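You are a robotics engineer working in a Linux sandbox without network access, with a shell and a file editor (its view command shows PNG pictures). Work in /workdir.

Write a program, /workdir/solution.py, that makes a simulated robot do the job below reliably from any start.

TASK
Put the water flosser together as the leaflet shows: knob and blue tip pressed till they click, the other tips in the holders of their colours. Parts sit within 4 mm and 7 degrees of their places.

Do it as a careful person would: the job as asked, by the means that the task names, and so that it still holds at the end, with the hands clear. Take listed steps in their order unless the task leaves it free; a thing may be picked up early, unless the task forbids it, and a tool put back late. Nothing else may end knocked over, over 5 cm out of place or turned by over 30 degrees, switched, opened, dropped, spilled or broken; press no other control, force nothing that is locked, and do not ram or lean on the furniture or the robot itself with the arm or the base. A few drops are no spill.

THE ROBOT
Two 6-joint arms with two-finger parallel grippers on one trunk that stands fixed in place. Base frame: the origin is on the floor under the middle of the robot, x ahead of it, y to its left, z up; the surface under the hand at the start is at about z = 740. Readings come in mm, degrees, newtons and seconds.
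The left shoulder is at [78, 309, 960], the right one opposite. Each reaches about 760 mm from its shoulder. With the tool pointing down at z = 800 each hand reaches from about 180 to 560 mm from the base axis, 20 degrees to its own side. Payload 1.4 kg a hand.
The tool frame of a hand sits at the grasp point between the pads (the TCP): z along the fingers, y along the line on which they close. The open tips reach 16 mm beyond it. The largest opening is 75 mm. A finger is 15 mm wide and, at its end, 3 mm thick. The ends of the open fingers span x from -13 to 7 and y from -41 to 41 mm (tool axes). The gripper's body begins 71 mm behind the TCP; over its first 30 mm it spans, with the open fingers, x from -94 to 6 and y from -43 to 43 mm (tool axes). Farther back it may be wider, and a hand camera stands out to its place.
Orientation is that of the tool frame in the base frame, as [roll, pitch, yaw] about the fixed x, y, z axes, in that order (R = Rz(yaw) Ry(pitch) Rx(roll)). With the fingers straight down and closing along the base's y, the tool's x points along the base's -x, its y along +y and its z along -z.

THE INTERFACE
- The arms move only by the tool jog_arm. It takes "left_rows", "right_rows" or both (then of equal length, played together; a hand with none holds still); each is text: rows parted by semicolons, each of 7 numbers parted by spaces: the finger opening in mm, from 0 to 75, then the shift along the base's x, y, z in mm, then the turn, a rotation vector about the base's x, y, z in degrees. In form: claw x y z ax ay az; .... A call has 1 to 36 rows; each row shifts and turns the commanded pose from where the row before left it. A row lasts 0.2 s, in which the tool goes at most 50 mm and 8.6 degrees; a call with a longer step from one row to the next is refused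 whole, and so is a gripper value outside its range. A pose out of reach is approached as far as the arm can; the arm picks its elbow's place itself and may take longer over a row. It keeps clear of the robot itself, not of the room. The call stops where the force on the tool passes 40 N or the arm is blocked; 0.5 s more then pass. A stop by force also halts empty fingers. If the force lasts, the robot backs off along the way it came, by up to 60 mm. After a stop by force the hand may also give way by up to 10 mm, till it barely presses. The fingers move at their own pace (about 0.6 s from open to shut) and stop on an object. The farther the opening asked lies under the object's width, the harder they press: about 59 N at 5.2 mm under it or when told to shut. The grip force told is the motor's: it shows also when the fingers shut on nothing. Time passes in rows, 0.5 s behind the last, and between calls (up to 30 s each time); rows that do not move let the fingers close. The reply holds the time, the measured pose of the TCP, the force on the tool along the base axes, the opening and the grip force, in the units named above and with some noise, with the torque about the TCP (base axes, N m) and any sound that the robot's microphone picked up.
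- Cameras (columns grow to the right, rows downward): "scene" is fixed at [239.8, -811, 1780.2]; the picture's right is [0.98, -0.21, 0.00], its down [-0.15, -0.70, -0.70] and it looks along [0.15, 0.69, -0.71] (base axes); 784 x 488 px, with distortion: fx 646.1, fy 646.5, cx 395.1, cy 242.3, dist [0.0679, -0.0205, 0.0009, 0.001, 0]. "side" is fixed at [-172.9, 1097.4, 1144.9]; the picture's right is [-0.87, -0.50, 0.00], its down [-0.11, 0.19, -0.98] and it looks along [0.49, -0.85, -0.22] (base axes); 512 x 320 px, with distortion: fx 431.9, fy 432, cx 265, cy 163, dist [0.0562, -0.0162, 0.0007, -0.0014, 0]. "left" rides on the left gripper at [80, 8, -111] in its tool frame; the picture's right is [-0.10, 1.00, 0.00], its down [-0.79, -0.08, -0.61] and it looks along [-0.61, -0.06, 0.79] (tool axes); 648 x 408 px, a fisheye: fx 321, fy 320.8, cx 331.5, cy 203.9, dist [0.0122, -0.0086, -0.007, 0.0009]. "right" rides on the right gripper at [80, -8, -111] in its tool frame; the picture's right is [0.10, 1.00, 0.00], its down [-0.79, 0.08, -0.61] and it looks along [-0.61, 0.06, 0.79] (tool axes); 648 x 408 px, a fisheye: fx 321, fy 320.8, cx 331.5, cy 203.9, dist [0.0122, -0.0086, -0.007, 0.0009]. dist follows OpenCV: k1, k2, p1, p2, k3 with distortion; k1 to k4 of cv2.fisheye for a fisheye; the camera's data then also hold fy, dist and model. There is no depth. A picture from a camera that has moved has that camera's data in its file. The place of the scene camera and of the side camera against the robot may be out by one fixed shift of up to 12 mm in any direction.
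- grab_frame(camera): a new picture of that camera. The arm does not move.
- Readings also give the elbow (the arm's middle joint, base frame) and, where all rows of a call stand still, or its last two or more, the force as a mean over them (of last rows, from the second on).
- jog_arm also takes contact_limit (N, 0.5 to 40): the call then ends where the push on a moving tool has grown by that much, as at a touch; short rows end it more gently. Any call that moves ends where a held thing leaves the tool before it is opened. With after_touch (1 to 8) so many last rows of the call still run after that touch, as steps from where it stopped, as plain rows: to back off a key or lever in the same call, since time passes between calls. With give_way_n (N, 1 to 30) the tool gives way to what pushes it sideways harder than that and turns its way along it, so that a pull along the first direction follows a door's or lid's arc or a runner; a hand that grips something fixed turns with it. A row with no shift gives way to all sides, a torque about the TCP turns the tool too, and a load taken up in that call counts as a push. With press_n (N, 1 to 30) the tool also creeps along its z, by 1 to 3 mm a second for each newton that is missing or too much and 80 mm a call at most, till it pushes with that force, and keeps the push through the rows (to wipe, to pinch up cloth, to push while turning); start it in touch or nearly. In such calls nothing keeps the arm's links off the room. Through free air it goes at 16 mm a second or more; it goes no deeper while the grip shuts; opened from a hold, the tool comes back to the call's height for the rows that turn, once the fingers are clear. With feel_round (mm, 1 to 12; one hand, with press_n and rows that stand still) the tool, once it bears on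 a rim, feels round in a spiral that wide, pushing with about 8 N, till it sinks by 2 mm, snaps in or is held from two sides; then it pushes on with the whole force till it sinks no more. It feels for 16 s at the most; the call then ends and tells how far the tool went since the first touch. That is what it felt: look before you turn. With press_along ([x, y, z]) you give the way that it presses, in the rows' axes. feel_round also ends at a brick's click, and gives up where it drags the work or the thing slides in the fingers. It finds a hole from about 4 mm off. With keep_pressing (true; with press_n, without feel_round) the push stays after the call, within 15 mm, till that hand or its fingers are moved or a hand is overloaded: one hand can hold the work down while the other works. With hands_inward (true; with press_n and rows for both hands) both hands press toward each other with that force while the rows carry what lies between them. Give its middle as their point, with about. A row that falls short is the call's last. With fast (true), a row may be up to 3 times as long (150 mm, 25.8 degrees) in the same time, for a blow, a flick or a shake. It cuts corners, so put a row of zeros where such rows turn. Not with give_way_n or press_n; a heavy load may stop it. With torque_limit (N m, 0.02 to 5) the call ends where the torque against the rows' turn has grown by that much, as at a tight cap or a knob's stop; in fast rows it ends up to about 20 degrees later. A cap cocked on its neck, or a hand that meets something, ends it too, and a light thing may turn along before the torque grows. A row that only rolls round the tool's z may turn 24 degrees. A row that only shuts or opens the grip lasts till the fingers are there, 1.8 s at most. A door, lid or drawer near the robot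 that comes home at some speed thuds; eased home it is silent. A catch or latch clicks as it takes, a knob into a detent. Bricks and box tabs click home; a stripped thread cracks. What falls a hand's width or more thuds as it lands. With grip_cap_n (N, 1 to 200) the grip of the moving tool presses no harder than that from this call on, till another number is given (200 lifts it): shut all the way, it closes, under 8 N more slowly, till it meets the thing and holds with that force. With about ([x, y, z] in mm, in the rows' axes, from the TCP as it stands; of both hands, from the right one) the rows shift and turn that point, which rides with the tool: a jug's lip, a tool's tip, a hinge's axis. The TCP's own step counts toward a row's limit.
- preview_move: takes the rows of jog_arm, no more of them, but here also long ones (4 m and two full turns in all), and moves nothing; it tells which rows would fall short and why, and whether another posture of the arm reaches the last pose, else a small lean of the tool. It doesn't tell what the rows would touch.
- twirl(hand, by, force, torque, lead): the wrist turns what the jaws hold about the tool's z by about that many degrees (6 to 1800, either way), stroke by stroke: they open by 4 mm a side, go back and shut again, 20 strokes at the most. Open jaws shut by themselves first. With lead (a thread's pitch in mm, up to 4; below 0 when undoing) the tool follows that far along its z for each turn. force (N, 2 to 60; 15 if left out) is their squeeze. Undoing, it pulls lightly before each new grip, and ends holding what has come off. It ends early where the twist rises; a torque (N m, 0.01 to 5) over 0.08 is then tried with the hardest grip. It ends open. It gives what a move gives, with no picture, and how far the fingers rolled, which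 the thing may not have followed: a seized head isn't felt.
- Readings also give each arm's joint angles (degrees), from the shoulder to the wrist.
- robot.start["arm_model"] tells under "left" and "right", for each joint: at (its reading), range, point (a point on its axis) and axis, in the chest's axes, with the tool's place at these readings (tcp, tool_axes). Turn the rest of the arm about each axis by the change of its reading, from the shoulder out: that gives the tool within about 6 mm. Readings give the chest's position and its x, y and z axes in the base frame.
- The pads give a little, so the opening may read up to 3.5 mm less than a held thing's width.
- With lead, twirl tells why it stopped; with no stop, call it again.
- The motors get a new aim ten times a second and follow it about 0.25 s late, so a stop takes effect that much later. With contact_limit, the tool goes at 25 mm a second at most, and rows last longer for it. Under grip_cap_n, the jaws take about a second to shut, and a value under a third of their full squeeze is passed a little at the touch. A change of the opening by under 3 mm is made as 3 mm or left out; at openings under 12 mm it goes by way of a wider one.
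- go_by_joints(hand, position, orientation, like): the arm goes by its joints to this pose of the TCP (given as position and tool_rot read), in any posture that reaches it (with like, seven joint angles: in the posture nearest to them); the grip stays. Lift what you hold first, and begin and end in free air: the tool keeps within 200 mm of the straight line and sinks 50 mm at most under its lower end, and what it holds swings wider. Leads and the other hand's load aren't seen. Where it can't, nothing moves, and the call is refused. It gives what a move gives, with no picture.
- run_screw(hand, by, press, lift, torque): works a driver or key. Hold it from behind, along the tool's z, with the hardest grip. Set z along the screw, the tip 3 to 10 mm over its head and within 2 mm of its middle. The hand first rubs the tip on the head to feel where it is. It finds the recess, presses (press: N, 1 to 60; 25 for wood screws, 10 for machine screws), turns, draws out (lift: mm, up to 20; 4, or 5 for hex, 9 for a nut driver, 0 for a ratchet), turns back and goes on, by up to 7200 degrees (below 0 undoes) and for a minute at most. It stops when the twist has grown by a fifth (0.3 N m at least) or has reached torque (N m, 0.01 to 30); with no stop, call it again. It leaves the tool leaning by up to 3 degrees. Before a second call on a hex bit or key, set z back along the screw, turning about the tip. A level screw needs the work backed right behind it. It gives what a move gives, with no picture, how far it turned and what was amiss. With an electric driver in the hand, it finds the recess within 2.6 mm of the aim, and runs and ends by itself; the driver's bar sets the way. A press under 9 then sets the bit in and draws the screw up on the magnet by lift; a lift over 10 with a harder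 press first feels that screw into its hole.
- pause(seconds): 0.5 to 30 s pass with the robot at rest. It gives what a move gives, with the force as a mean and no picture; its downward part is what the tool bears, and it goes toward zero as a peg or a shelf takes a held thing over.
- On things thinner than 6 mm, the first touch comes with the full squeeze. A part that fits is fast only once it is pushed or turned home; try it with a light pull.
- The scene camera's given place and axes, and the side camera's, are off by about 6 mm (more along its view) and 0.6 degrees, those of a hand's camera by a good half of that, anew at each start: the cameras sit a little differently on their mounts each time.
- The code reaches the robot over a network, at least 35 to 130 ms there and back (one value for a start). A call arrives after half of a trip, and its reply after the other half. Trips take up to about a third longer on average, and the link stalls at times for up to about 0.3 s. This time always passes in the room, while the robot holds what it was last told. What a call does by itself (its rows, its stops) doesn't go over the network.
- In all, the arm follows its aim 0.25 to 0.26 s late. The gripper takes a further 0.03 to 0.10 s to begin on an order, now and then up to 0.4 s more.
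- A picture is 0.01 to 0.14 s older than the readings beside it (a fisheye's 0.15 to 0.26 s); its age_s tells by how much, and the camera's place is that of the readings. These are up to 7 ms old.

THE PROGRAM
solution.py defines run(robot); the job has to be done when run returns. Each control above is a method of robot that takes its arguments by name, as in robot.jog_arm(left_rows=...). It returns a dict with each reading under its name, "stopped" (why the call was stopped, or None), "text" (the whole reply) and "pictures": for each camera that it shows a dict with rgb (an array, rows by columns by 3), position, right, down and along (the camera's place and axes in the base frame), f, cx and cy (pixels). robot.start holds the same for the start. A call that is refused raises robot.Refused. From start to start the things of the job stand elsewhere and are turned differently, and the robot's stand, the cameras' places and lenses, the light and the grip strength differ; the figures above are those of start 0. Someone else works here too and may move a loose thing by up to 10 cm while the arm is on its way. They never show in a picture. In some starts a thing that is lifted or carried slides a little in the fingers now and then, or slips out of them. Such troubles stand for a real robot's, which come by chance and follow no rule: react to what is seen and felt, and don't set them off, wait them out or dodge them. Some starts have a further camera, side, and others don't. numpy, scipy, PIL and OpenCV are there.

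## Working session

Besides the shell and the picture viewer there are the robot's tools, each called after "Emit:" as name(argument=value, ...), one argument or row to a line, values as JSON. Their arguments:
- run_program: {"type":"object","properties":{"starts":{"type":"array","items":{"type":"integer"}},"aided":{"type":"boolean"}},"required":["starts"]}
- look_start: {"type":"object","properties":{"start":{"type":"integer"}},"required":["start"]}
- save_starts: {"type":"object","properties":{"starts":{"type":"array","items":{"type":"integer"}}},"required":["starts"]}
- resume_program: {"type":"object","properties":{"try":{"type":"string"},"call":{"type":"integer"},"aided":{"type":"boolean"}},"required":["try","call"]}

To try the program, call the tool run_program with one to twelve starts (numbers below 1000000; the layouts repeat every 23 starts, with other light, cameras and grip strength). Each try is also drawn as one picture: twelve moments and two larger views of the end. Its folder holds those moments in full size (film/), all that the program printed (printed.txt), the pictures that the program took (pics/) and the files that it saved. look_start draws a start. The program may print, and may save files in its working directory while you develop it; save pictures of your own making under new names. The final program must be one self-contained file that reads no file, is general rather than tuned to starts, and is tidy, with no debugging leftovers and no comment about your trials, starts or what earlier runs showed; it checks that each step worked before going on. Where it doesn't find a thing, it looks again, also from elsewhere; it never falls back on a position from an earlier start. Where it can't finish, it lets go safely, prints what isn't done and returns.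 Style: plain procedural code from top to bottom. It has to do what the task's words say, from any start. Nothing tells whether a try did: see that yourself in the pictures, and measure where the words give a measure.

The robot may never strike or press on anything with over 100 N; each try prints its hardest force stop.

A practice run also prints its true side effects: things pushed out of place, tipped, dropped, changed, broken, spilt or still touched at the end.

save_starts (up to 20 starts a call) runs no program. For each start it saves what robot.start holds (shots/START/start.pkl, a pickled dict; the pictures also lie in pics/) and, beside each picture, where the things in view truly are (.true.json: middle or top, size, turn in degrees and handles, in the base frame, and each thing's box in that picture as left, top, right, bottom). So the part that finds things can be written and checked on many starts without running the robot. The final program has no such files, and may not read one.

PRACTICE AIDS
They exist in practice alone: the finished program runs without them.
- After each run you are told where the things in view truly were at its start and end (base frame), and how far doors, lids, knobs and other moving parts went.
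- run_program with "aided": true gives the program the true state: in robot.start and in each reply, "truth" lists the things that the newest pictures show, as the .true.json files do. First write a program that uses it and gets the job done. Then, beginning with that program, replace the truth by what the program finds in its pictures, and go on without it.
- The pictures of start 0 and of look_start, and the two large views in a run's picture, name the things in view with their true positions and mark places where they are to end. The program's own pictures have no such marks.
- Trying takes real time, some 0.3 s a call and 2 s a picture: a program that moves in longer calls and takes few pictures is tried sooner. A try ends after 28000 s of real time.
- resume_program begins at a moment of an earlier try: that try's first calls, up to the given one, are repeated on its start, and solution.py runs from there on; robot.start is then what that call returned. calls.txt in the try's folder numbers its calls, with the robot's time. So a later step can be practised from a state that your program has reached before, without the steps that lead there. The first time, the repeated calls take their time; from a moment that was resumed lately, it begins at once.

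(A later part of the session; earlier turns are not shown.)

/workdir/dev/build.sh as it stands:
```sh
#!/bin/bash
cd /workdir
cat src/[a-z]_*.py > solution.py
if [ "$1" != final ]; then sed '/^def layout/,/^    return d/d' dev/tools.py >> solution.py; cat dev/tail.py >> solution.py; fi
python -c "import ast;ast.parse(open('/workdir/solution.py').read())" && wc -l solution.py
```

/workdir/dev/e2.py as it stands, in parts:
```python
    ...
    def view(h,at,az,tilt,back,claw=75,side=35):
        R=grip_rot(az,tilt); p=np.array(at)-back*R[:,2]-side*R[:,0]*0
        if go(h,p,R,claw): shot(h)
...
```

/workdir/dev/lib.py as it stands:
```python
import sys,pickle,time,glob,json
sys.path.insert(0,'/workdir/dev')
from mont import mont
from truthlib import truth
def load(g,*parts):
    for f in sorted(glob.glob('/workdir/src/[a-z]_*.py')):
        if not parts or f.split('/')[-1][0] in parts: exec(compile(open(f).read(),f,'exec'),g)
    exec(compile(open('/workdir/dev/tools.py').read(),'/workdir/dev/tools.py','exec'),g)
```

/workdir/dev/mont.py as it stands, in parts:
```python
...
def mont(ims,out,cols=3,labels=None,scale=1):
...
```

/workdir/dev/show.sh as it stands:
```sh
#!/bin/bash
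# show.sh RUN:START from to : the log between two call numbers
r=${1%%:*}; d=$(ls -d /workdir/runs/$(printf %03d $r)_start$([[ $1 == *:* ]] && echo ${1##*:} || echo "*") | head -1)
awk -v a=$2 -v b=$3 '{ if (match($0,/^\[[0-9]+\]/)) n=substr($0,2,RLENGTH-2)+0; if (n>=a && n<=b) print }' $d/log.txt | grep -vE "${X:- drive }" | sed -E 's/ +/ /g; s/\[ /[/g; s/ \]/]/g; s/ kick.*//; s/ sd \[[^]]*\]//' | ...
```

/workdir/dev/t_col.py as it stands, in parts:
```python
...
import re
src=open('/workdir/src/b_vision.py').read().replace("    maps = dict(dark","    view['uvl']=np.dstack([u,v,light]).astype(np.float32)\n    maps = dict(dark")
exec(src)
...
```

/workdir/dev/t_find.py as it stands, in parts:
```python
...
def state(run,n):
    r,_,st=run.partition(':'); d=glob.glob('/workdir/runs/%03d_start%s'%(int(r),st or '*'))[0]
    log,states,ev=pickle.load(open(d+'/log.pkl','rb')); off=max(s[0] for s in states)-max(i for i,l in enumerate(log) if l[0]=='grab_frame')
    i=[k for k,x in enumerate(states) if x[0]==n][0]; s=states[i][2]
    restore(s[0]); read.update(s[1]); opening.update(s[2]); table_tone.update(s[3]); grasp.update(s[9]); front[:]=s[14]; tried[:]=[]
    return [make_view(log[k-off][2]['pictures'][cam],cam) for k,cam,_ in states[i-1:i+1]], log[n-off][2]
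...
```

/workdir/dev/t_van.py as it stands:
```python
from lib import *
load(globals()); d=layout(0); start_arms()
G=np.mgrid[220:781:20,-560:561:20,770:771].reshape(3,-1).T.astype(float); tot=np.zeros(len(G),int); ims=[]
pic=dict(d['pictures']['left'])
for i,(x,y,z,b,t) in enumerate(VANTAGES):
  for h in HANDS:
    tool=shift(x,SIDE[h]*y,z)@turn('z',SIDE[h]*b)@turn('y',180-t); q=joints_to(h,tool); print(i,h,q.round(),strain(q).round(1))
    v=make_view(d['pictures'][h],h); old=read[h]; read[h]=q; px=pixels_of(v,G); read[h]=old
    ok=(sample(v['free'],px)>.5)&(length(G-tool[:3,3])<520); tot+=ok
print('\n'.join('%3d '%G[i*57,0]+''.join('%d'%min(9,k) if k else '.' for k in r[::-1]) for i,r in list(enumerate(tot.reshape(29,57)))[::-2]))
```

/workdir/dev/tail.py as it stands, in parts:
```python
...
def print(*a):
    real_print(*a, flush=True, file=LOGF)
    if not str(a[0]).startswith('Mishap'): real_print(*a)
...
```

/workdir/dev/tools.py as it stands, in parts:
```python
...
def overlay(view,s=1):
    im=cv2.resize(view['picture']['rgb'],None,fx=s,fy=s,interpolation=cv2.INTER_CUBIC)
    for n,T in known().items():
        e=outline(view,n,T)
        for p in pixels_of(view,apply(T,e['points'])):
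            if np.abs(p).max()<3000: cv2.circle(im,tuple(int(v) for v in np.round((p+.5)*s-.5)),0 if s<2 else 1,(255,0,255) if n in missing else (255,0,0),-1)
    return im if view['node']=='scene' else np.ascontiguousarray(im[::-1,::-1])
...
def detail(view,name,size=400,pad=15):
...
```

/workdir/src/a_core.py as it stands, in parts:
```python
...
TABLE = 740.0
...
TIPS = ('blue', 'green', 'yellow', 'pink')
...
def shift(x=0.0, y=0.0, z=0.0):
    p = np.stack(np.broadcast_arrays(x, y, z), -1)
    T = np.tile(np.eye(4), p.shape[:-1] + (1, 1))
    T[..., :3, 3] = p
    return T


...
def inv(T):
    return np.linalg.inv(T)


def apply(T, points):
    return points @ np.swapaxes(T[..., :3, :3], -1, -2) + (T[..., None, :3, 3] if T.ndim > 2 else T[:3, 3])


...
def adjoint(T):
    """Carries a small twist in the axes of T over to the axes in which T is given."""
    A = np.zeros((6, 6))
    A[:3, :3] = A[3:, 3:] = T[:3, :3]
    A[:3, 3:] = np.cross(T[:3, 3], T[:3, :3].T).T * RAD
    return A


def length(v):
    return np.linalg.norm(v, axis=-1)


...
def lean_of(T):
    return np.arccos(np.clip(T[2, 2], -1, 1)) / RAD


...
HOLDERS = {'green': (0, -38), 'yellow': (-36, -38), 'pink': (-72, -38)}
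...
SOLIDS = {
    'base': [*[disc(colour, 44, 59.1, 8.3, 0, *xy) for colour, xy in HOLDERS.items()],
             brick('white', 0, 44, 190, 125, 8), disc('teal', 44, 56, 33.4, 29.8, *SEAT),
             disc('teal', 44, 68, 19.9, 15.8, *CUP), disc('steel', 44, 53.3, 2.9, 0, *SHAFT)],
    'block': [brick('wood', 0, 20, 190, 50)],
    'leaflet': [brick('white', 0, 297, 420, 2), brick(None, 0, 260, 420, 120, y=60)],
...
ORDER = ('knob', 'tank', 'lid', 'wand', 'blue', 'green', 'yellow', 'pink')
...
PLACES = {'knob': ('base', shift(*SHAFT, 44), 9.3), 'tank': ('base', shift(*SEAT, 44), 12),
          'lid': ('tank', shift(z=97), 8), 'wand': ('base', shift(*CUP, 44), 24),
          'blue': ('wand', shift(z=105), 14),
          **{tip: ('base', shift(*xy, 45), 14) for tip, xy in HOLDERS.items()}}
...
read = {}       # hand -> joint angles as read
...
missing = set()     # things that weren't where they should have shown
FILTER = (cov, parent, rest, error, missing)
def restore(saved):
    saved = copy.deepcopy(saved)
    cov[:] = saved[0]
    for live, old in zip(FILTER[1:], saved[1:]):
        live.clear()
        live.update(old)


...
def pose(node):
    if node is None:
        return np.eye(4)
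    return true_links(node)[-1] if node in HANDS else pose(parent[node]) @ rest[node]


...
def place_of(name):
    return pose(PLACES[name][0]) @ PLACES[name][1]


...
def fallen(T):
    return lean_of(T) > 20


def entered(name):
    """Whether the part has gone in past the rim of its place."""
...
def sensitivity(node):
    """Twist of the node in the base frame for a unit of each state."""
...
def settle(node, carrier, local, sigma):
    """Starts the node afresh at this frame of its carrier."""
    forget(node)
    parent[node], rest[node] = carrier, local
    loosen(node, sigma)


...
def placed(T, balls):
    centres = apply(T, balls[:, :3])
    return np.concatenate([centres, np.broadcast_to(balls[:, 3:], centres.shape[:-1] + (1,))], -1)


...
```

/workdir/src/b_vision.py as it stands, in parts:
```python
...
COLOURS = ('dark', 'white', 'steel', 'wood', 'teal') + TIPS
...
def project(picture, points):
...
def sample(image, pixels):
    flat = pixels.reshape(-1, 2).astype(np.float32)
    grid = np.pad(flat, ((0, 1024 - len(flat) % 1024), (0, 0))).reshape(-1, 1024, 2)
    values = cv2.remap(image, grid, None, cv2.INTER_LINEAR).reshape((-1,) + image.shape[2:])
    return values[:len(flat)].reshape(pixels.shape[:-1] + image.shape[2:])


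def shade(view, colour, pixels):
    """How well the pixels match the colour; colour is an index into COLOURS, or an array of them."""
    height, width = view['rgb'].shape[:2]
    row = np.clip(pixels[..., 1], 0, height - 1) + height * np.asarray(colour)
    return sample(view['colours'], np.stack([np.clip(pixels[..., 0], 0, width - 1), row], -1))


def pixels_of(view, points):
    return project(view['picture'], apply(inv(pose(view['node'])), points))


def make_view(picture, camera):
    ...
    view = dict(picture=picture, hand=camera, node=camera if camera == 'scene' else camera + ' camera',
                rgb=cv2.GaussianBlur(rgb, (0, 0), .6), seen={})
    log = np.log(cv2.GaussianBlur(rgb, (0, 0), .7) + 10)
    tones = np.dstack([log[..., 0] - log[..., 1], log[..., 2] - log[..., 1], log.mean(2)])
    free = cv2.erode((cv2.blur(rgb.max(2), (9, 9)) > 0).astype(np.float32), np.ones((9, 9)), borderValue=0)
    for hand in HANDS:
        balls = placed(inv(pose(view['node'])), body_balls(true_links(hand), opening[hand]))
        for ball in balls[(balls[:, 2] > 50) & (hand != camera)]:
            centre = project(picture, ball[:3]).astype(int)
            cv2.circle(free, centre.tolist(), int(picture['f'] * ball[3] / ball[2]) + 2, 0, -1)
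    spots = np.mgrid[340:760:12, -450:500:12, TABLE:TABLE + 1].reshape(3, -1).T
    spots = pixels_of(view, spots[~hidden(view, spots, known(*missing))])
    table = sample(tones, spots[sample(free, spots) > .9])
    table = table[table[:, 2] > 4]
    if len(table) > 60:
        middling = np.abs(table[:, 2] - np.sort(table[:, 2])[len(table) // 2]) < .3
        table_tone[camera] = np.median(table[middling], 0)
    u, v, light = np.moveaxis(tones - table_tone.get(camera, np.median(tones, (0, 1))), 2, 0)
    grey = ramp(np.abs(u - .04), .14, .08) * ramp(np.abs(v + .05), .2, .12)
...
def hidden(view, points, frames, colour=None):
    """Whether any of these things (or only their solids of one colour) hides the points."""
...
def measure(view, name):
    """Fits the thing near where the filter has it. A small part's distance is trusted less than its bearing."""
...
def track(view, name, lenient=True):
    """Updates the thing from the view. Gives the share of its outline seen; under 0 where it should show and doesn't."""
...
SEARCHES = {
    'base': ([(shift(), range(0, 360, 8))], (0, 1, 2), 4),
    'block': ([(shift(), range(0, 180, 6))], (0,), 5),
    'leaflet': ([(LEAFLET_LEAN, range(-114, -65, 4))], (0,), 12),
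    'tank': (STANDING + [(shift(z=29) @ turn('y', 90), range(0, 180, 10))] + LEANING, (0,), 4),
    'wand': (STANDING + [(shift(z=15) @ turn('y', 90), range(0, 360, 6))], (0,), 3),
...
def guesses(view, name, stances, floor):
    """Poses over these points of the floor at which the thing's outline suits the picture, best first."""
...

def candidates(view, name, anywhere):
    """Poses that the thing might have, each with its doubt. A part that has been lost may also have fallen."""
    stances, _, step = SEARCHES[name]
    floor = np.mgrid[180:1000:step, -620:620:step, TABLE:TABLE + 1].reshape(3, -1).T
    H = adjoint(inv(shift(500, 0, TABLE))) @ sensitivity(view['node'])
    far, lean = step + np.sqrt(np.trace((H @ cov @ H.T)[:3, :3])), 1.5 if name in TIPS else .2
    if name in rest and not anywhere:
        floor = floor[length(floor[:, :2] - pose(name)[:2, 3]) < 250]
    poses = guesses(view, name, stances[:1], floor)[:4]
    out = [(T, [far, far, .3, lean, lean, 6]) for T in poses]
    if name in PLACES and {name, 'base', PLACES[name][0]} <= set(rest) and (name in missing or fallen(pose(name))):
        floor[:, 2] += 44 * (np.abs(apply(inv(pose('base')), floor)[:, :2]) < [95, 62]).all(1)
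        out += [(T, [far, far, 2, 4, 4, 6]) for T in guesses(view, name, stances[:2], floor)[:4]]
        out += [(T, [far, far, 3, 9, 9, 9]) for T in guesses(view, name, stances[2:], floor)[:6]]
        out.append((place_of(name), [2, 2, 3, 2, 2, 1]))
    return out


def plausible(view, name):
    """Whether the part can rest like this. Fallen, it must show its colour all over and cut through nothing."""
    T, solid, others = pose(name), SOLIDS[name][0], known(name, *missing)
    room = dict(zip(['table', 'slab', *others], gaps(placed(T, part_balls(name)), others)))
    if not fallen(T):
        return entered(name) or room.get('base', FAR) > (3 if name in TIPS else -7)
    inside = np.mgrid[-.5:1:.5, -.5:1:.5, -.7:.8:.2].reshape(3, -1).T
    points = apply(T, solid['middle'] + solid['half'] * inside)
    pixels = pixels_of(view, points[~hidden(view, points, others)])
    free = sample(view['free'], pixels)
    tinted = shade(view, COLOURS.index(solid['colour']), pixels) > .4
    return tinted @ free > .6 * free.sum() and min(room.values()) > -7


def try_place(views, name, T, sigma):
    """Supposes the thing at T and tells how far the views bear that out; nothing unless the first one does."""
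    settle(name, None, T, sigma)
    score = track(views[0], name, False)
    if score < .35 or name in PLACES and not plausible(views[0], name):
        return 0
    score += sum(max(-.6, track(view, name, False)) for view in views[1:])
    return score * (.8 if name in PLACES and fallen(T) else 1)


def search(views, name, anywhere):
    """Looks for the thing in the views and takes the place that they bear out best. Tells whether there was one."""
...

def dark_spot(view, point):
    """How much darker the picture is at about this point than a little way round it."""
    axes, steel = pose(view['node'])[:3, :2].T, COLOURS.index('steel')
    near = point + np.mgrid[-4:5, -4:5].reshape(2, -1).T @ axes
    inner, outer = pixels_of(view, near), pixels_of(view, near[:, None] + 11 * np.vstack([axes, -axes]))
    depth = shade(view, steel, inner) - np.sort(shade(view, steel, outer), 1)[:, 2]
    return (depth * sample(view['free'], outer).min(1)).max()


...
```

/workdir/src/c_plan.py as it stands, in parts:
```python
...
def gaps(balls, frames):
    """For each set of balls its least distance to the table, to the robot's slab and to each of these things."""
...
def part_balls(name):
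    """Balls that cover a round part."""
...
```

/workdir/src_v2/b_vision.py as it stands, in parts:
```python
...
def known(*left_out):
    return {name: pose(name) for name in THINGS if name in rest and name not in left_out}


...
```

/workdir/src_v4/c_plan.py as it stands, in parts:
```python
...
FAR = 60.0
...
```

View /workdir/pics/m.png

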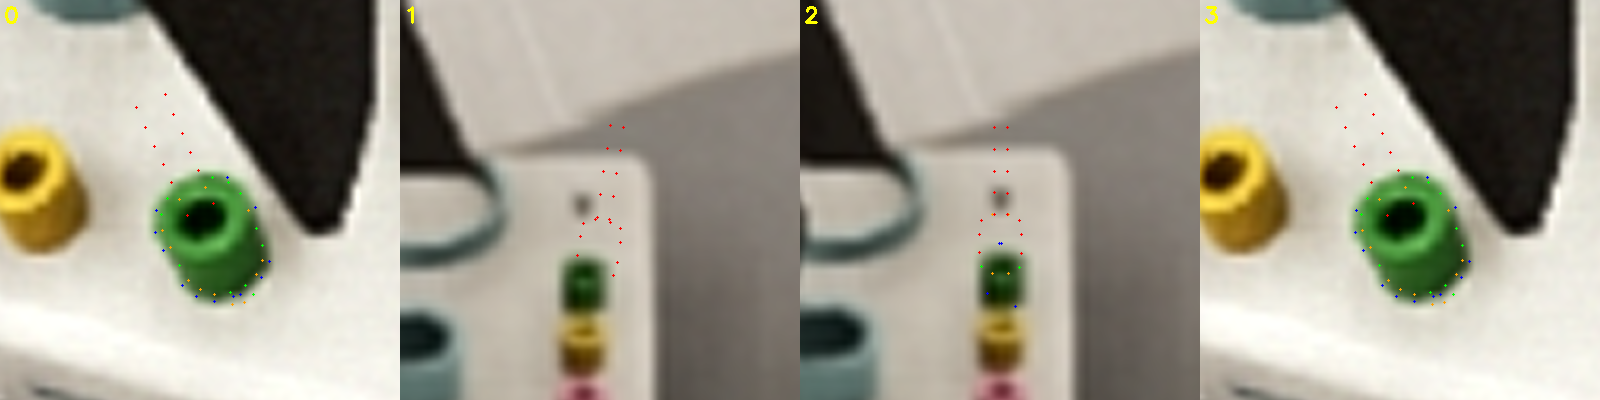

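```bash
cd /workdir; python - <<'E'
s=open('src/b_vision.py').read()
old=s[s.index("def plausible(view, name):"):s.index("def try_place(")]
new='''def shows_colour(view, name, solid):
    """Whether this solid of the part has its colour all over, as far as it is in view."""
    inside = np.mgrid[-.5:1:.5, -.5:1:.5, -.7:.8:.2].reshape(3, -1).T
    points = apply(pose(name), solid['middle'] + solid['half'] * inside)
    pixels = pixels_of(view, points[~hidden(view, points, known(name, *missing))])
    free = sample(view['free'], pixels)
    return (shade(view, COLOURS.index(solid['colour']), pixels) > .4) @ free > .6 * free.sum()


def plausible(view, name):
    """Whether the part can rest like this. An empty holder looks much like its tip, but for the neck."""
    T, others = pose(name), known(name, *missing)
    room = dict(zip(['table', 'slab', *others], gaps(placed(T, part_balls(name)), others)))
    if fallen(T):
        return shows_colour(view, name, SOLIDS[name][0]) and min(room.values()) > -7
    if name in HOLDERS and room.get('base', FAR) < 3:
        return entered(name) and shows_colour(view, name, SOLIDS[name][1])
    return entered(name) or room.get('base', FAR) > -7


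'''
s=s.replace(old,new)
open('src/b_vision.py','w').write(s)
E
cd dev; python t_find.py 28:153,green,89; cat > t_tmp.py <<'E'
# tips in their holders, declared missing, must be found again
from t_find import *
for st in (142,143,145,146,148,150,151,153):
    d=glob.glob('/workdir/runs/028_start%d'%st)[0]; states=pickle.load(open(d+'/log.pkl','rb'))[1]
    for n in (states[-1][0],states[-3][0]):
        views,r=state('28:%d'%st,n); out=[]
        for name in ORDER:
            before=copy.deepcopy(FILTER); T=pose(name); missing.add(name)
            for v in views: v['seen']={name:0}
            ok=search(views,name,False); out.append('%s:%s'%(name[:3],'%.0f'%length((pose(name)-T)[:3,3]) if ok else 'NO'))
            restore(before)
        print(st,n,*out)
E
python t_tmp.py
```

```text
28:153,green,89 missing False [348. 312. 774.] 1 0.5s []
28:153,green,89 missing False [348. 312. 774.] 1 1.5s []
142 418 kno:1 tan:0 lid:0 wan:2 blu:1 gre:10 yel:1 pin:10
142 414 kno:0 tan:0 lid:0 wan:79 blu:1 gre:10 yel:0 pin:1
143 392 kno:1 tan:NO lid:0 wan:NO blu:NO gre:NO yel:NO pin:NO
143 388 kno:1 tan:NO lid:NO wan:4 blu:1 gre:9 yel:3 pin:3
145 373 kno:1 tan:0 lid:1 wan:NO blu:1 gre:6 yel:NO pin:0
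145 369 kno:NO tan:NO lid:NO wan:NO blu:1 gre:NO yel:NO pin:NO
146 357 kno:NO tan:NO lid:0 wan:NO blu:1 gre:2 yel:119 pin:68
146 353 kno:1 tan:1 lid:0 wan:3 blu:0 gre:2 yel:NO pin:NO
148 371 kno:0 tan:1 lid:1 wan:NO blu:NO gre:NO yel:NO pin:NO
148 367 kno:NO tan:NO lid:1 wan:NO blu:0 gre:NO yel:NO pin:NO
150 340 kno:NO tan:NO lid:NO wan:0 blu:0 gre:NO yel:0 pin:1
150 336 kno:NO tan:1 lid:0 wan:NO blu:1 gre:NO yel:NO pin:NO
151 364 kno:NO tan:NO lid:NO wan:NO blu:305 gre:NO yel:NO pin:NO
151 360 kno:NO tan:0 lid:0 wan:13 blu:1 gre:7 yel:10 pin:1
153 483 kno:0 tan:2 lid:0 wan:NO blu:NO gre:10 yel:10 pin:1
153 479 kno:NO tan:NO lid:0 wan:NO blu:NO gre:NO yel:NO pin:1
```

```bash
cd /workdir; python - <<'E'
s=open('src/b_vision.py').read()
old=s[s.index("def candidates(view, name, anywhere):"):s.index("def shows_colour(")]
new='''def candidates(view, name, anywhere):
    """Carriers, frames and doubts that the thing might have. A part that has been lost may also have fallen."""
    stances, _, step = SEARCHES[name]
    floor = np.mgrid[180:1000:step, -620:620:step, TABLE:TABLE + 1].reshape(3, -1).T
    H = adjoint(inv(shift(500, 0, TABLE))) @ sensitivity(view['node'])
    far, lean = step + np.sqrt(np.trace((H @ cov @ H.T)[:3, :3])), 1.5 if name in TIPS else .2
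    if name in rest and not anywhere:
        floor = floor[length(floor[:, :2] - pose(name)[:2, 3]) < 250]
    out = [(None, T, [far, far, .3, lean, lean, 6]) for T in guesses(view, name, stances[:1], floor)[:4]]
    located = name in PLACES and {name, 'base', PLACES[name][0]} <= set(rest)
    if located and (name in missing or fallen(pose(name))):
        floor[:, 2] += 44 * (np.abs(apply(inv(pose('base')), floor)[:, :2]) < [95, 62]).all(1)
        out += [(None, T, [far, far, 2, 4, 4, 6]) for T in guesses(view, name, stances[:2], floor)[:4]]
        out += [(None, T, [far, far, 3, 9, 9, 9]) for T in guesses(view, name, stances[2:], floor)[:6]]
        if length((pose(name) - place_of(name))[:2, 3]) < 100:
            out.append((*PLACES[name][:2], [1, 1, 2, 2, 2, 1]))
    return out


'''
s=s.replace(old,new)
old=s[s.index("def try_place("):s.index("def dark_spot(")]
new='''def try_place(views, name, carrier, local, sigma):
    """Supposes the thing there and tells how far the views bear that out; nothing unless the first one does."""
    settle(name, carrier, local, sigma)
    score = track(views[0], name, False)
    if score < .35 or name in PLACES and not plausible(views[0], name):
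        return 0
    score += sum(max(-.6, track(view, name, False)) for view in views[1:])
    return score * (.8 if name in PLACES and fallen(local) else 1)


def search(views, name, anywhere):
    """Looks for the thing in the views and takes the place that they bear out best. Tells whether there was one."""
    before = best = copy.deepcopy(FILTER)
    top = max(.45, sum(view['seen'].get(name, 0) for view in views) + .1)
    for view in views:
        for candidate in candidates(view, name, anywhere):
            score = try_place([view] + [other for other in views if other is not view], name, *candidate)
            if score > top:
                top, best = score, copy.deepcopy(FILTER)
            restore(before)
    restore(best)
    if best is not before:
        missing.discard(name)
    return best is not before


'''
s=s.replace(old,new)
open('src/b_vision.py','w').write(s)
E
cd dev; python t_tmp.py
```

```text
142 418 kno:1 tan:0 lid:0 wan:1 blu:1 gre:10 yel:2 pin:10
142 414 kno:1 tan:0 lid:0 wan:0 blu:1 gre:10 yel:0 pin:0
143 392 kno:1 tan:NO lid:0 wan:NO blu:NO gre:NO yel:NO pin:NO
143 388 kno:1 tan:NO lid:NO wan:0 blu:0 gre:9 yel:3 pin:3
145 373 kno:1 tan:0 lid:1 wan:NO blu:0 gre:6 yel:NO pin:0
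145 369 kno:NO tan:NO lid:NO wan:0 blu:0 gre:NO yel:NO pin:NO
146 357 kno:NO tan:NO lid:0 wan:NO blu:1 gre:1 yel:119 pin:68
146 353 kno:1 tan:1 lid:0 wan:0 blu:0 gre:0 yel:NO pin:NO
148 371 kno:0 tan:1 lid:0 wan:NO blu:NO gre:NO yel:NO pin:NO
148 367 kno:NO tan:NO lid:1 wan:1 blu:0 gre:NO yel:NO pin:NO
150 340 kno:NO tan:NO lid:NO wan:0 blu:0 gre:NO yel:0 pin:0
150 336 kno:NO tan:0 lid:0 wan:NO blu:1 gre:NO yel:NO pin:NO
151 364 kno:NO tan:NO lid:NO wan:NO blu:305 gre:NO yel:NO pin:NO
151 360 kno:NO tan:0 lid:0 wan:0 blu:1 gre:7 yel:0 pin:0
153 483 kno:0 tan:1 lid:0 wan:NO blu:NO gre:0 yel:10 pin:6
153 479 kno:NO tan:NO lid:0 wan:NO blu:NO gre:NO yel:NO pin:0
```

```bash
cd /workdir; sed -i 's/for T in guesses(view, name, stances\[:2\], floor)\[:4\]\]/for T in guesses(view, name, stances[name in TIPS:2], floor)[:4]]/' src/b_vision.py; cd dev; cat > t_tmp2.py <<'E'
from t_find import *
ims=[]
for st,n,name in ((151,364,'blue'),(146,357,'yellow'),(146,357,'pink')):
    views,r=state('28:%d'%st,n); missing.add(name)
    for v in views: v['seen']={name:0}
    ok=search(views,name,False); print(pose(name)[:3,3],lean_of(pose(name)))
    ims+=[detail(v,name,pad=40) for v in views]
mont(ims,'/workdir/pics/m.png',cols=4,scale=.7)
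E
python t_tmp2.py
```

```text
[512.08 370.82 746.97] 85.8886373270694
[480.26 157.68 746.28] 2.625890992061202
[453.74 143.06 746.17] 0.9521848545829087
```

View /workdir/pics/m.png

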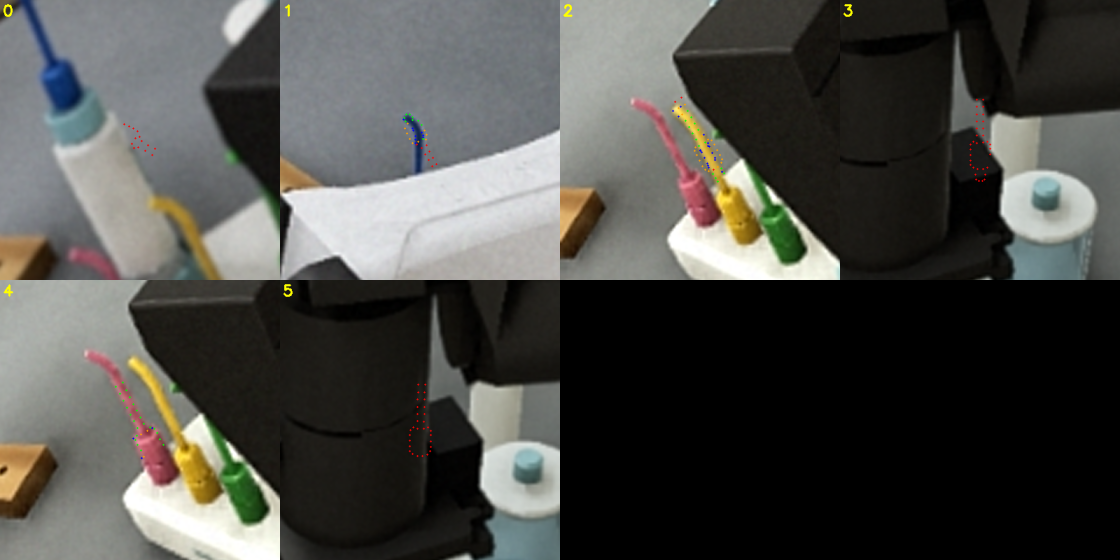

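```bash
cd /workdir/dev; cat > t_tmp2.py <<'E'
from t_find import *
ims=[]
for st,n,name in ((146,357,'yellow'),(146,357,'pink'),(145,373,'yellow'),(143,392,'pink')):
    views,r=state('28:%d'%st,n); missing.add(name); v=views[0]
    settle(name,*PLACES[name][:2],[1,1,2,2,2,1]); ims.append(detail(v,name,pad=40))
    m=measure(v,name); print({a:np.round(m[a],2) for a in m if a not in('H','prior','posterior')}, track(v,name,False), entered(name), shows_colour(v,name,SOLIDS[name][1]))
    ims+=[detail(v,name,pad=40)]
mont(ims,'/workdir/pics/m.png',cols=4,scale=.7)
E
python t_tmp2.py; SEEN=1 dev/show.sh 28:146 350 357 2>/dev/null || SEEN=1 ./show.sh 28:146 350 357
```

```text
{'twist': array([ 1.53, -0.72,  0.07,  0.6 ,  0.04,  0.  ]), 'agree': np.int64(30), 'due': np.int64(37), 'total': np.int64(37), 'support': np.float64(1.0), 'share': np.float64(0.81), 'surprise': np.float64(0.76), 'doubt': np.float64(1.3)} 0.8108108108108109 True True
{'twist': array([ 2.15, -0.93, -0.19,  0.12,  0.52,  0.01]), 'agree': np.int64(28), 'due': np.int64(34), 'total': np.int64(34), 'support': np.float64(0.97), 'share': np.float64(0.82), 'surprise': np.float64(1.04), 'doubt': np.float64(1.25)} 0.8235294117647058 True True
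{'twist': array([0., 0., 0., 0., 0., 0.]), 'agree': np.int64(0), 'due': np.int64(0), 'total': np.int64(37), 'support': np.float64(0.0), 'share': np.float64(0.0), 'surprise': np.float64(0.0), 'doubt': np.float64(1.33)} 0 True False
{'twist': array([0., 0., 0., 0., 0., 0.]), 'agree': np.int64(0), 'due': np.int64(0), 'total': np.int64(32), 'support': np.float64(0.0), 'share': np.float64(0.0), 'surprise': np.float64(0.0), 'doubt': np.float64(1.12)} 0 True False
[350] look scene bas:0.5 blo:0.9 lea:0.7 tan:0.6 wan:0.8 lid:0.9 blu:0.9 gre:0.8 yel:0.6 pin:-0.1 | at [0.1 0.2 0.3] lean 0.4
[350] == STEP pink True
[352] fingers left [0.1 -0.2 0.2 -0. -0. 0.1]
[352] look left bas:0.4 blo:0.7 lea:0.4 wan:0.4 kno:0.9 | at [0. 0. 0.] lean 0.0
[353] look scene bas:0.5 blo:1.0 lea:0.7 tan:0.5 wan:0.8 lid:0.9 blu:0.9 gre:0.8 yel:0.6 pin:-0.1 | at [0. 0. 0.] lean 0.0
[356] fingers right [0.1 0.1 -0.2 0. -0. 0.1]
[356] look right bas:0.5 lea:0.3 blu:0.8 gre:0.6 yel:0.8 pin:0.8 | at [-0.1 -0.2 -1.1] lean 0.3
[357] look scene bas:0.2 lea:0.7 tan:0.2 lid:0.6 | at [-0.1 -0.2 -1.1] lean 0.3
[357] == ROUND [] kno[0. -0. 0.] tan[-0.4 -0.5 1.1] lid[-0.4 -0. -0.4] wan[0.2 -0.2 -0.2] blu[0.2 -0.1 0.1] gre[-0.3 -0.3 -2.7] yel[0.8 -0.5 -0.9] pin[0.2 -0.1 -1.1]
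```

View /workdir/pics/m.png

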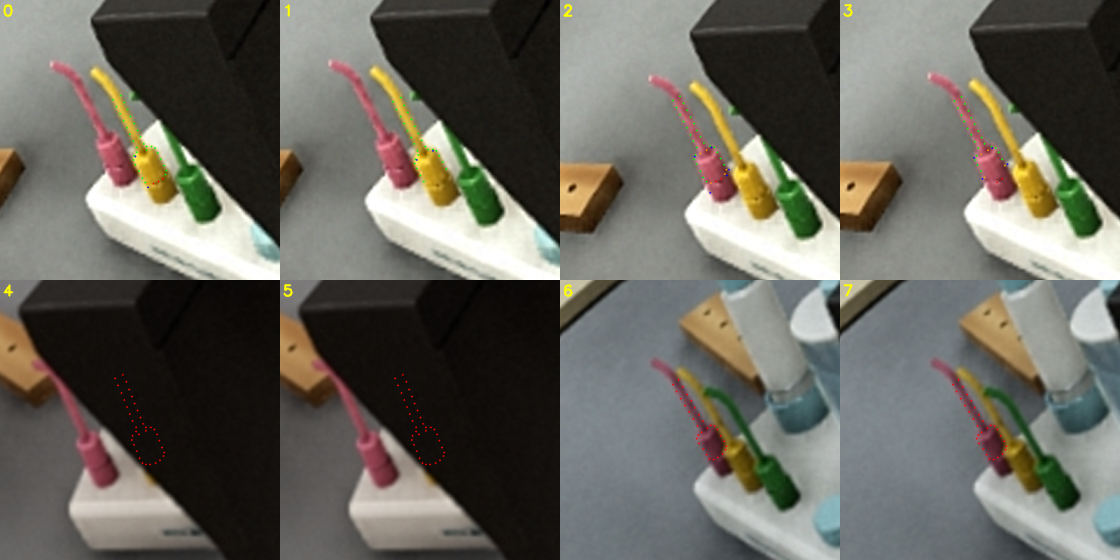

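```bash
cd /workdir/dev; cat > t_tmp2.py <<'E'
from t_find import *
ims=[]
for st,n in ((143,392),(148,371)):
    views,r=state('28:%d'%st,n); v=views[0]
    ims+=[overlay(v),np.ascontiguousarray((v['picture']['rgb']*(.3+.7*v['free'][...,None])+[120,0,0]*(1-v['free'][...,None])).astype(np.uint8)[::-1,::-1])]
mont(ims,'/workdir/pics/m.png',cols=2,scale=.9)
E
python t_tmp2.py
```

```text
(no output)
```

View /workdir/pics/m.png

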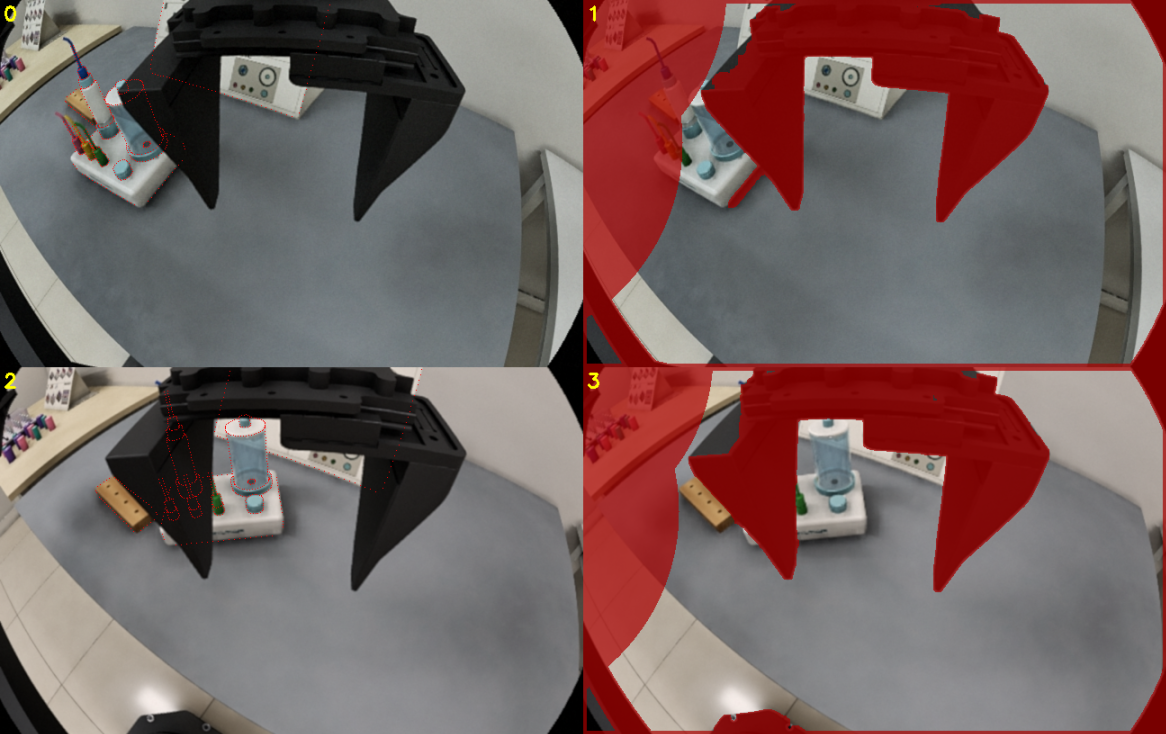

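```bash
cd /workdir; python - <<'E'
s=open('src/b_vision.py').read()
old="""            centre = project(picture, ball[:3]).astype(int)
            cv2.circle(free, centre.tolist(), int(picture['f'] * ball[3] / ball[2]) + 2, 0, -1)
"""
new="""            centre, *rim = project(picture, ball[:3] + ball[3] * np.eye(3, k=-1))
            cv2.circle(free, centre.astype(int).tolist(), int(length(rim - centre).max()) + 2, 0, -1)
"""
assert old in s
s=s.replace(old,new)
open('src/b_vision.py','w').write(s)
E
cd dev; python t_tmp2.py; python t_van.py | tail -15; python t_start.py 28:153 28:143 28:148 28:150
```

```text
780 133344445544565443456676433555334665554444466455544443331
740 244444446665565444568777887786677677765544566566654444442
700 344545566666564445688889988888998898886554465666655444433
660 345566555566554456888889999999999988888655466665555655543
620 544555665555545668888999999999999999988766555555566555455
580 444445556655545678999999999999999999999876545555655544444
540 444444444555335589999999999999999999999985633555444444444
500 444444444454455567799999999999999999998865544554444444444
460 344444444444566699999999999999999999998885555444444444443
420 224444444444466699999999999999999999999996664444444444422
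380 111222222333345688889999999999999999988886543333222222111
340 .....111222224456888877777766677766788887644222221111....
300 .....222222223345565555556566667555556654433222222221....
260 111111222222223345445455444445544445544543322222222111111
220 111111122222223334444455565666655554444433322222221111111
28:153  blue:NONE green:NONE
    l7/0 r7/1 l8/0 r10/1 l5/0 r8/1 l4/0 r2/0 l7/0 r8/0 l3/0 
28:143  
    l10/0 r10/1 l3/0 l2/1 l2/1! l9/1! l5/0 l5/0 l5/0 l5/0 
28:148  tank:NONE
    l9/0 r7/1 l3/0 l3/0 l3/0 l3/0 
28:150  
    l10/0 r8/1 l5/0 l5/0 l5/0 l5/0 
```

View /workdir/pics/m.png

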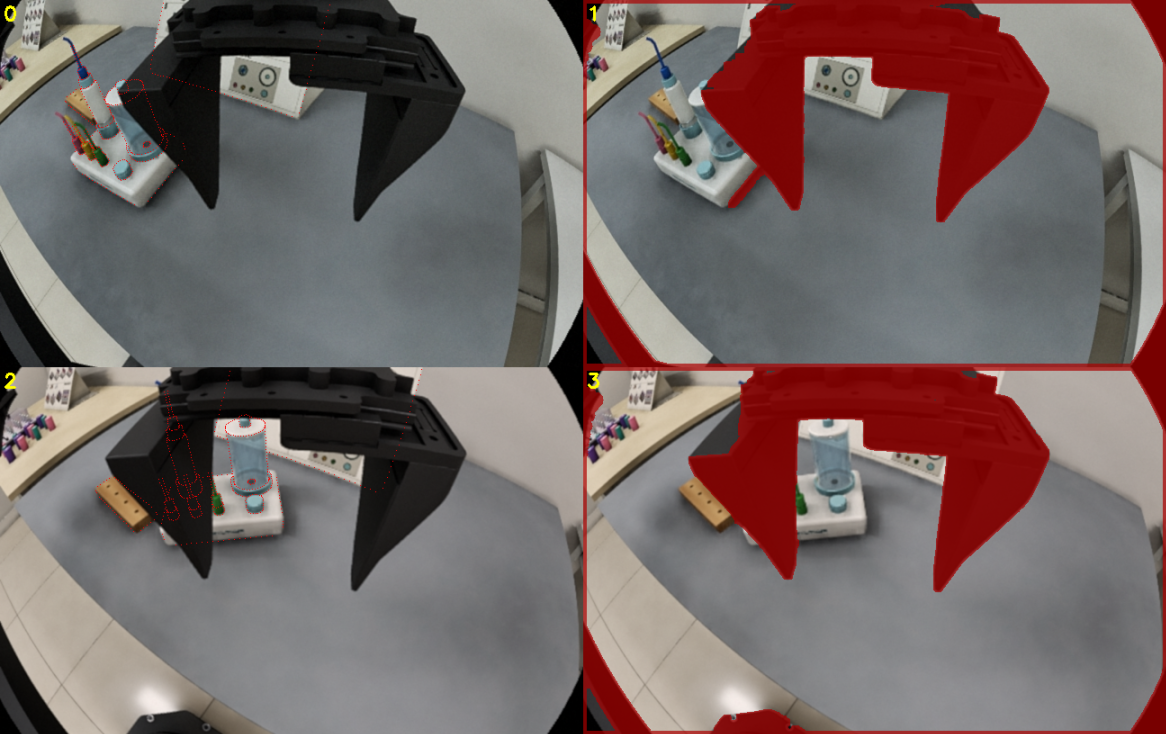

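```bash
cd /workdir; cp -r src src_v5; dev/sab.sh "knob tank lid" "knob lid" 20; tail -3 solution.py | cut -c1-80
```

```text
    t = DEV.get('raw', {}).get(name)
    if t and name in rest: say('   TRUE', name, t['centre'], 'tilt', t['tilt'], 
spy('find', after=truly)
```

Emit:
run_program(
  starts=[2,3,4,6,7,8],
  aided=true,
)

```text
start 2: the program ran to its end; ended at 328 s after 230 calls; force stops 0; side effects: none; picture: runs/029_start2/film.png
truly, at the start (base frame, mm): flosser base middle [598.0, -21.0, 774.0], turned 149.0 degrees; flosser tank middle [661.0, -194.0, 792.0], turned 68.0 degrees; flosser tank lid middle [423.0, -157.0, 752.0], turned 52.0 degrees; flosser wand middle [641.0, 350.0, 799.0], turned -122.0 degrees; pink flosser tip middle [511.0, 137.0, 792.0], turned -66.0 degrees; yellow flosser tip middle [457.0, 261.0, 792.0], turned -66.0 degrees; green flosser tip middle [493.0, 179.0, 792.0], turned -66.0 degrees; pressure knob middle [369.0, 44.0, 748.0], turned 27.0 degrees; blue flosser tip middle [475.0, 220.0, 792.0], turned -66.0 degrees; tip block middle [486.0, 200.0, 750.0], turned -66.0 degrees
truly, at the end (base frame, mm): flosser base middle [598.0, -21.0, 774.0], turned 149.0 degrees; flosser tank middle [542.0, -12.0, 836.0], turned 85.0 degrees; flosser tank lid middle [542.0, -12.0, 894.0], turned 62.0 degrees; flosser wand middle [641.0, 350.0, 799.0], turned -122.0 degrees; pink flosser tip middle [511.0, 137.0, 792.0], turned -66.0 degrees; yellow flosser tip middle [457.0, 261.0, 792.0], turned -66.0 degrees; green flosser tip middle [493.0, 179.0, 792.0], turned -66.0 degrees; pressure knob middle [571.0, 40.0, 792.0], turned -77.0 degrees; blue flosser tip middle [475.0, 220.0,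 792.0], turned -66.0 degrees; tip block middle [486.0, 200.0, 750.0], turned -66.0 degrees
The flosser is put together.

start 3: the program ran to its end; ended at 414 s after 294 calls; force stops 0; side effects: wf knob is still touched; picture: runs/029_start3/film.png
truly, at the start (base frame, mm): flosser base middle [480.0, 22.0, 774.0], turned 111.0 degrees; flosser tank middle [689.0, -224.0, 792.0], turned 134.0 degrees; flosser tank lid middle [402.0, -201.0, 752.0], turned 77.0 degrees; flosser wand middle [545.0, 167.0, 799.0], turned 82.0 degrees; pink flosser tip middle [412.0, 192.0, 792.0], turned -113.0 degrees; yellow flosser tip middle [465.0, 316.0, 792.0], turned -113.0 degrees; green flosser tip middle [430.0, 233.0, 792.0], turned -113.0 degrees; pressure knob middle [633.0, 0.0, 748.0], turned 80.0 degrees; blue flosser tip middle [448.0, 275.0, 792.0], turned -113.0 degrees; tip block middle [440.0, 253.0, 750.0], turned -113.0 degrees
truly, at the end (base frame, mm): flosser base middle [470.0, 31.0, 774.0], turned -122.0 degrees; flosser tank middle [689.0, -224.0, 792.0], turned 134.0 degrees; flosser tank lid middle [402.0, -201.0, 752.0], turned 77.0 degrees; flosser wand middle [545.0, 167.0, 799.0], turned 82.0 degrees; pink flosser tip middle [412.0, 192.0, 792.0], turned -113.0 degrees; yellow flosser tip middle [465.0, 316.0, 792.0], turned -113.0 degrees; green flosser tip middle [430.0, 233.0, 792.0], turned -113.0 degrees; pressure knob middle [319.0, -363.0, 943.0], turned -179.0 degrees; blue flosser tip middle [448.0, 275.0, 792.0], turned -113.0 degrees; tip block middle [440.0, 253.0, 750.0], turned -113.0 degrees
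Not done: knob, tank, lid

start 4: the program ran to its end; ended at 1762 s after 1414 calls; force stops 0; side effects: wf knob is still touched; picture: runs/029_start4/film.png
truly, at the start (base frame, mm): flosser base middle [626.0, 20.0, 774.0], turned 93.0 degrees; flosser tank middle [374.0, -171.0, 792.0], turned -120.0 degrees; flosser tank lid middle [625.0, -365.0, 752.0], turned 60.0 degrees; flosser wand middle [442.0, 50.0, 799.0], turned 15.0 degrees; pink flosser tip middle [402.0, 120.0, 792.0], turned -113.0 degrees; yellow flosser tip middle [454.0, 244.0, 792.0], turned -113.0 degrees; green flosser tip middle [419.0, 161.0, 792.0], turned -113.0 degrees; pressure knob middle [484.0, -197.0, 748.0], turned -121.0 degrees; blue flosser tip middle [436.0, 203.0, 792.0], turned -113.0 degrees; tip block middle [429.0, 181.0, 750.0], turned -113.0 degrees
truly, at the end (base frame, mm): flosser base middle [512.0, -52.0, 774.0], turned -135.0 degrees; flosser tank middle [374.0, -171.0, 792.0], turned -120.0 degrees; flosser tank lid middle [625.0, -365.0, 752.0], turned 60.0 degrees; flosser wand middle [442.0, 50.0, 799.0], turned 15.0 degrees; pink flosser tip middle [402.0, 120.0, 792.0], turned -113.0 degrees; yellow flosser tip middle [454.0, 244.0, 792.0], turned -113.0 degrees; green flosser tip middle [419.0, 161.0, 792.0], turned -113.0 degrees; pressure knob middle [319.0, -374.0, 947.0], turned 125.0 degrees; blue flosser tip middle [436.0, 203.0, 792.0], turned -113.0 degrees; tip block middle [429.0, 181.0, 750.0], turned -113.0 degrees
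Not done: knob, tank, lid

start 6: the program ran to its end; ended at 574 s after 374 calls; force stops 0; side effects: none; picture: runs/029_start6/film.png
truly, at the start (base frame, mm): flosser base middle [538.0, 86.0, 774.0], turned -58.0 degrees; flosser tank middle [459.0, -190.0, 792.0], turned -121.0 degrees; flosser tank lid middle [556.0, -119.0, 752.0], turned -5.0 degrees; flosser wand middle [387.0, -4.0, 799.0], turned 87.0 degrees; pink flosser tip middle [364.0, 174.0, 792.0], turned -73.0 degrees; yellow flosser tip middle [324.0, 303.0, 792.0], turned -73.0 degrees; green flosser tip middle [350.0, 217.0, 792.0], turned -73.0 degrees; pressure knob middle [365.0, -84.0, 748.0], turned -47.0 degrees; blue flosser tip middle [337.0, 260.0, 792.0], turned -73.0 degrees; tip block middle [346.0, 239.0, 750.0], turned -73.0 degrees
truly, at the end (base frame, mm): flosser base middle [494.0, 138.0, 774.0], turned -121.0 degrees; flosser tank middle [486.0, 82.0, 836.0], turned -112.0 degrees; flosser tank lid middle [486.0, 81.0, 894.0], turned -177.0 degrees; flosser wand middle [387.0, -4.0, 799.0], turned 87.0 degrees; pink flosser tip middle [364.0, 174.0, 792.0], turned -73.0 degrees; yellow flosser tip middle [324.0, 303.0, 792.0], turned -73.0 degrees; green flosser tip middle [350.0, 217.0, 792.0], turned -73.0 degrees; pressure knob middle [433.0, 110.0, 792.0], turned 4.0 degrees; blue flosser tip middle [337.0, 260.0, 792.0], turned -73.0 degrees; tip block middle [346.0, 239.0, 750.0], turned -73.0 degrees
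The flosser is put together.

start 7: the program ran to its end; ended at 170 s after 84 calls; force stops 0; side effects: none; picture: runs/029_start7/film.png
truly, at the start (base frame, mm): flosser base middle [522.0, 42.0, 774.0], turned -118.0 degrees; flosser tank middle [463.0, -261.0, 792.0], turned 168.0 degrees; flosser tank lid middle [634.0, -169.0, 752.0], turned 96.0 degrees; flosser wand middle [736.0, 225.0, 799.0], turned 81.0 degrees; pink flosser tip middle [515.0, 249.0, 792.0], turned -95.0 degrees; yellow flosser tip middle [527.0, 383.0, 792.0], turned -95.0 degrees; green flosser tip middle [519.0, 294.0, 792.0], turned -95.0 degrees; pressure knob middle [705.0, -187.0, 748.0], turned -79.0 degrees; blue flosser tip middle [523.0, 339.0, 792.0], turned -95.0 degrees; tip block middle [523.0, 316.0, 750.0], turned -95.0 degrees
truly, at the end (base frame, mm): flosser base middle [522.0, 42.0, 774.0], turned -118.0 degrees; flosser tank middle [463.0, -261.0, 792.0], turned 168.0 degrees; flosser tank lid middle [634.0, -169.0, 752.0], turned 96.0 degrees; flosser wand middle [736.0, 225.0, 799.0], turned 81.0 degrees; pink flosser tip middle [515.0, 249.0, 792.0], turned -95.0 degrees; yellow flosser tip middle [527.0, 383.0, 792.0], turned -95.0 degrees; green flosser tip middle [519.0, 294.0, 792.0], turned -95.0 degrees; pressure knob middle [811.0, -143.0, 753.0], turned -87.0 degrees; blue flosser tip middle [523.0, 339.0, 792.0], turned -95.0 degrees; tip block middle [523.0, 316.0, 750.0], turned -95.0 degrees
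Not done: knob, tank, lid

start 8: the program ran to its end; ended at 592 s after 465 calls; force stops 0; side effects: wf knob is still touched; picture: runs/029_start8/film.png
truly, at the start (base frame, mm): flosser base middle [520.0, 23.0, 774.0], turned -139.0 degrees; flosser tank middle [337.0, -91.0, 792.0], turned -14.0 degrees; flosser tank lid middle [427.0, -238.0, 752.0], turned 56.0 degrees; flosser wand middle [438.0, 171.0, 799.0], turned -158.0 degrees; pink flosser tip middle [379.0, 246.0, 792.0], turned -65.0 degrees; yellow flosser tip middle [323.0, 368.0, 792.0], turned -65.0 degrees; green flosser tip middle [361.0, 287.0, 792.0], turned -65.0 degrees; pressure knob middle [305.0, 71.0, 748.0], turned 139.0 degrees; blue flosser tip middle [342.0, 328.0, 792.0], turned -65.0 degrees; tip block middle [353.0, 308.0, 750.0], turned -65.0 degrees
truly, at the end (base frame, mm): flosser base middle [520.0, 23.0, 774.0], turned -139.0 degrees; flosser tank middle [337.0, -91.0, 792.0], turned -14.0 degrees; flosser tank lid middle [427.0, -238.0, 752.0], turned 56.0 degrees; flosser wand middle [438.0, 171.0, 799.0], turned -158.0 degrees; pink flosser tip middle [379.0, 246.0, 792.0], turned -65.0 degrees; yellow flosser tip middle [323.0, 368.0, 792.0], turned -65.0 degrees; green flosser tip middle [361.0, 287.0, 792.0], turned -65.0 degrees; pressure knob middle [318.0, -367.0, 945.0], turned 106.0 degrees; blue flosser tip middle [342.0, 328.0, 792.0], turned -65.0 degrees; tip block middle [353.0, 308.0, 750.0], turned -65.0 degrees
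Not done: knob, tank, lid
```

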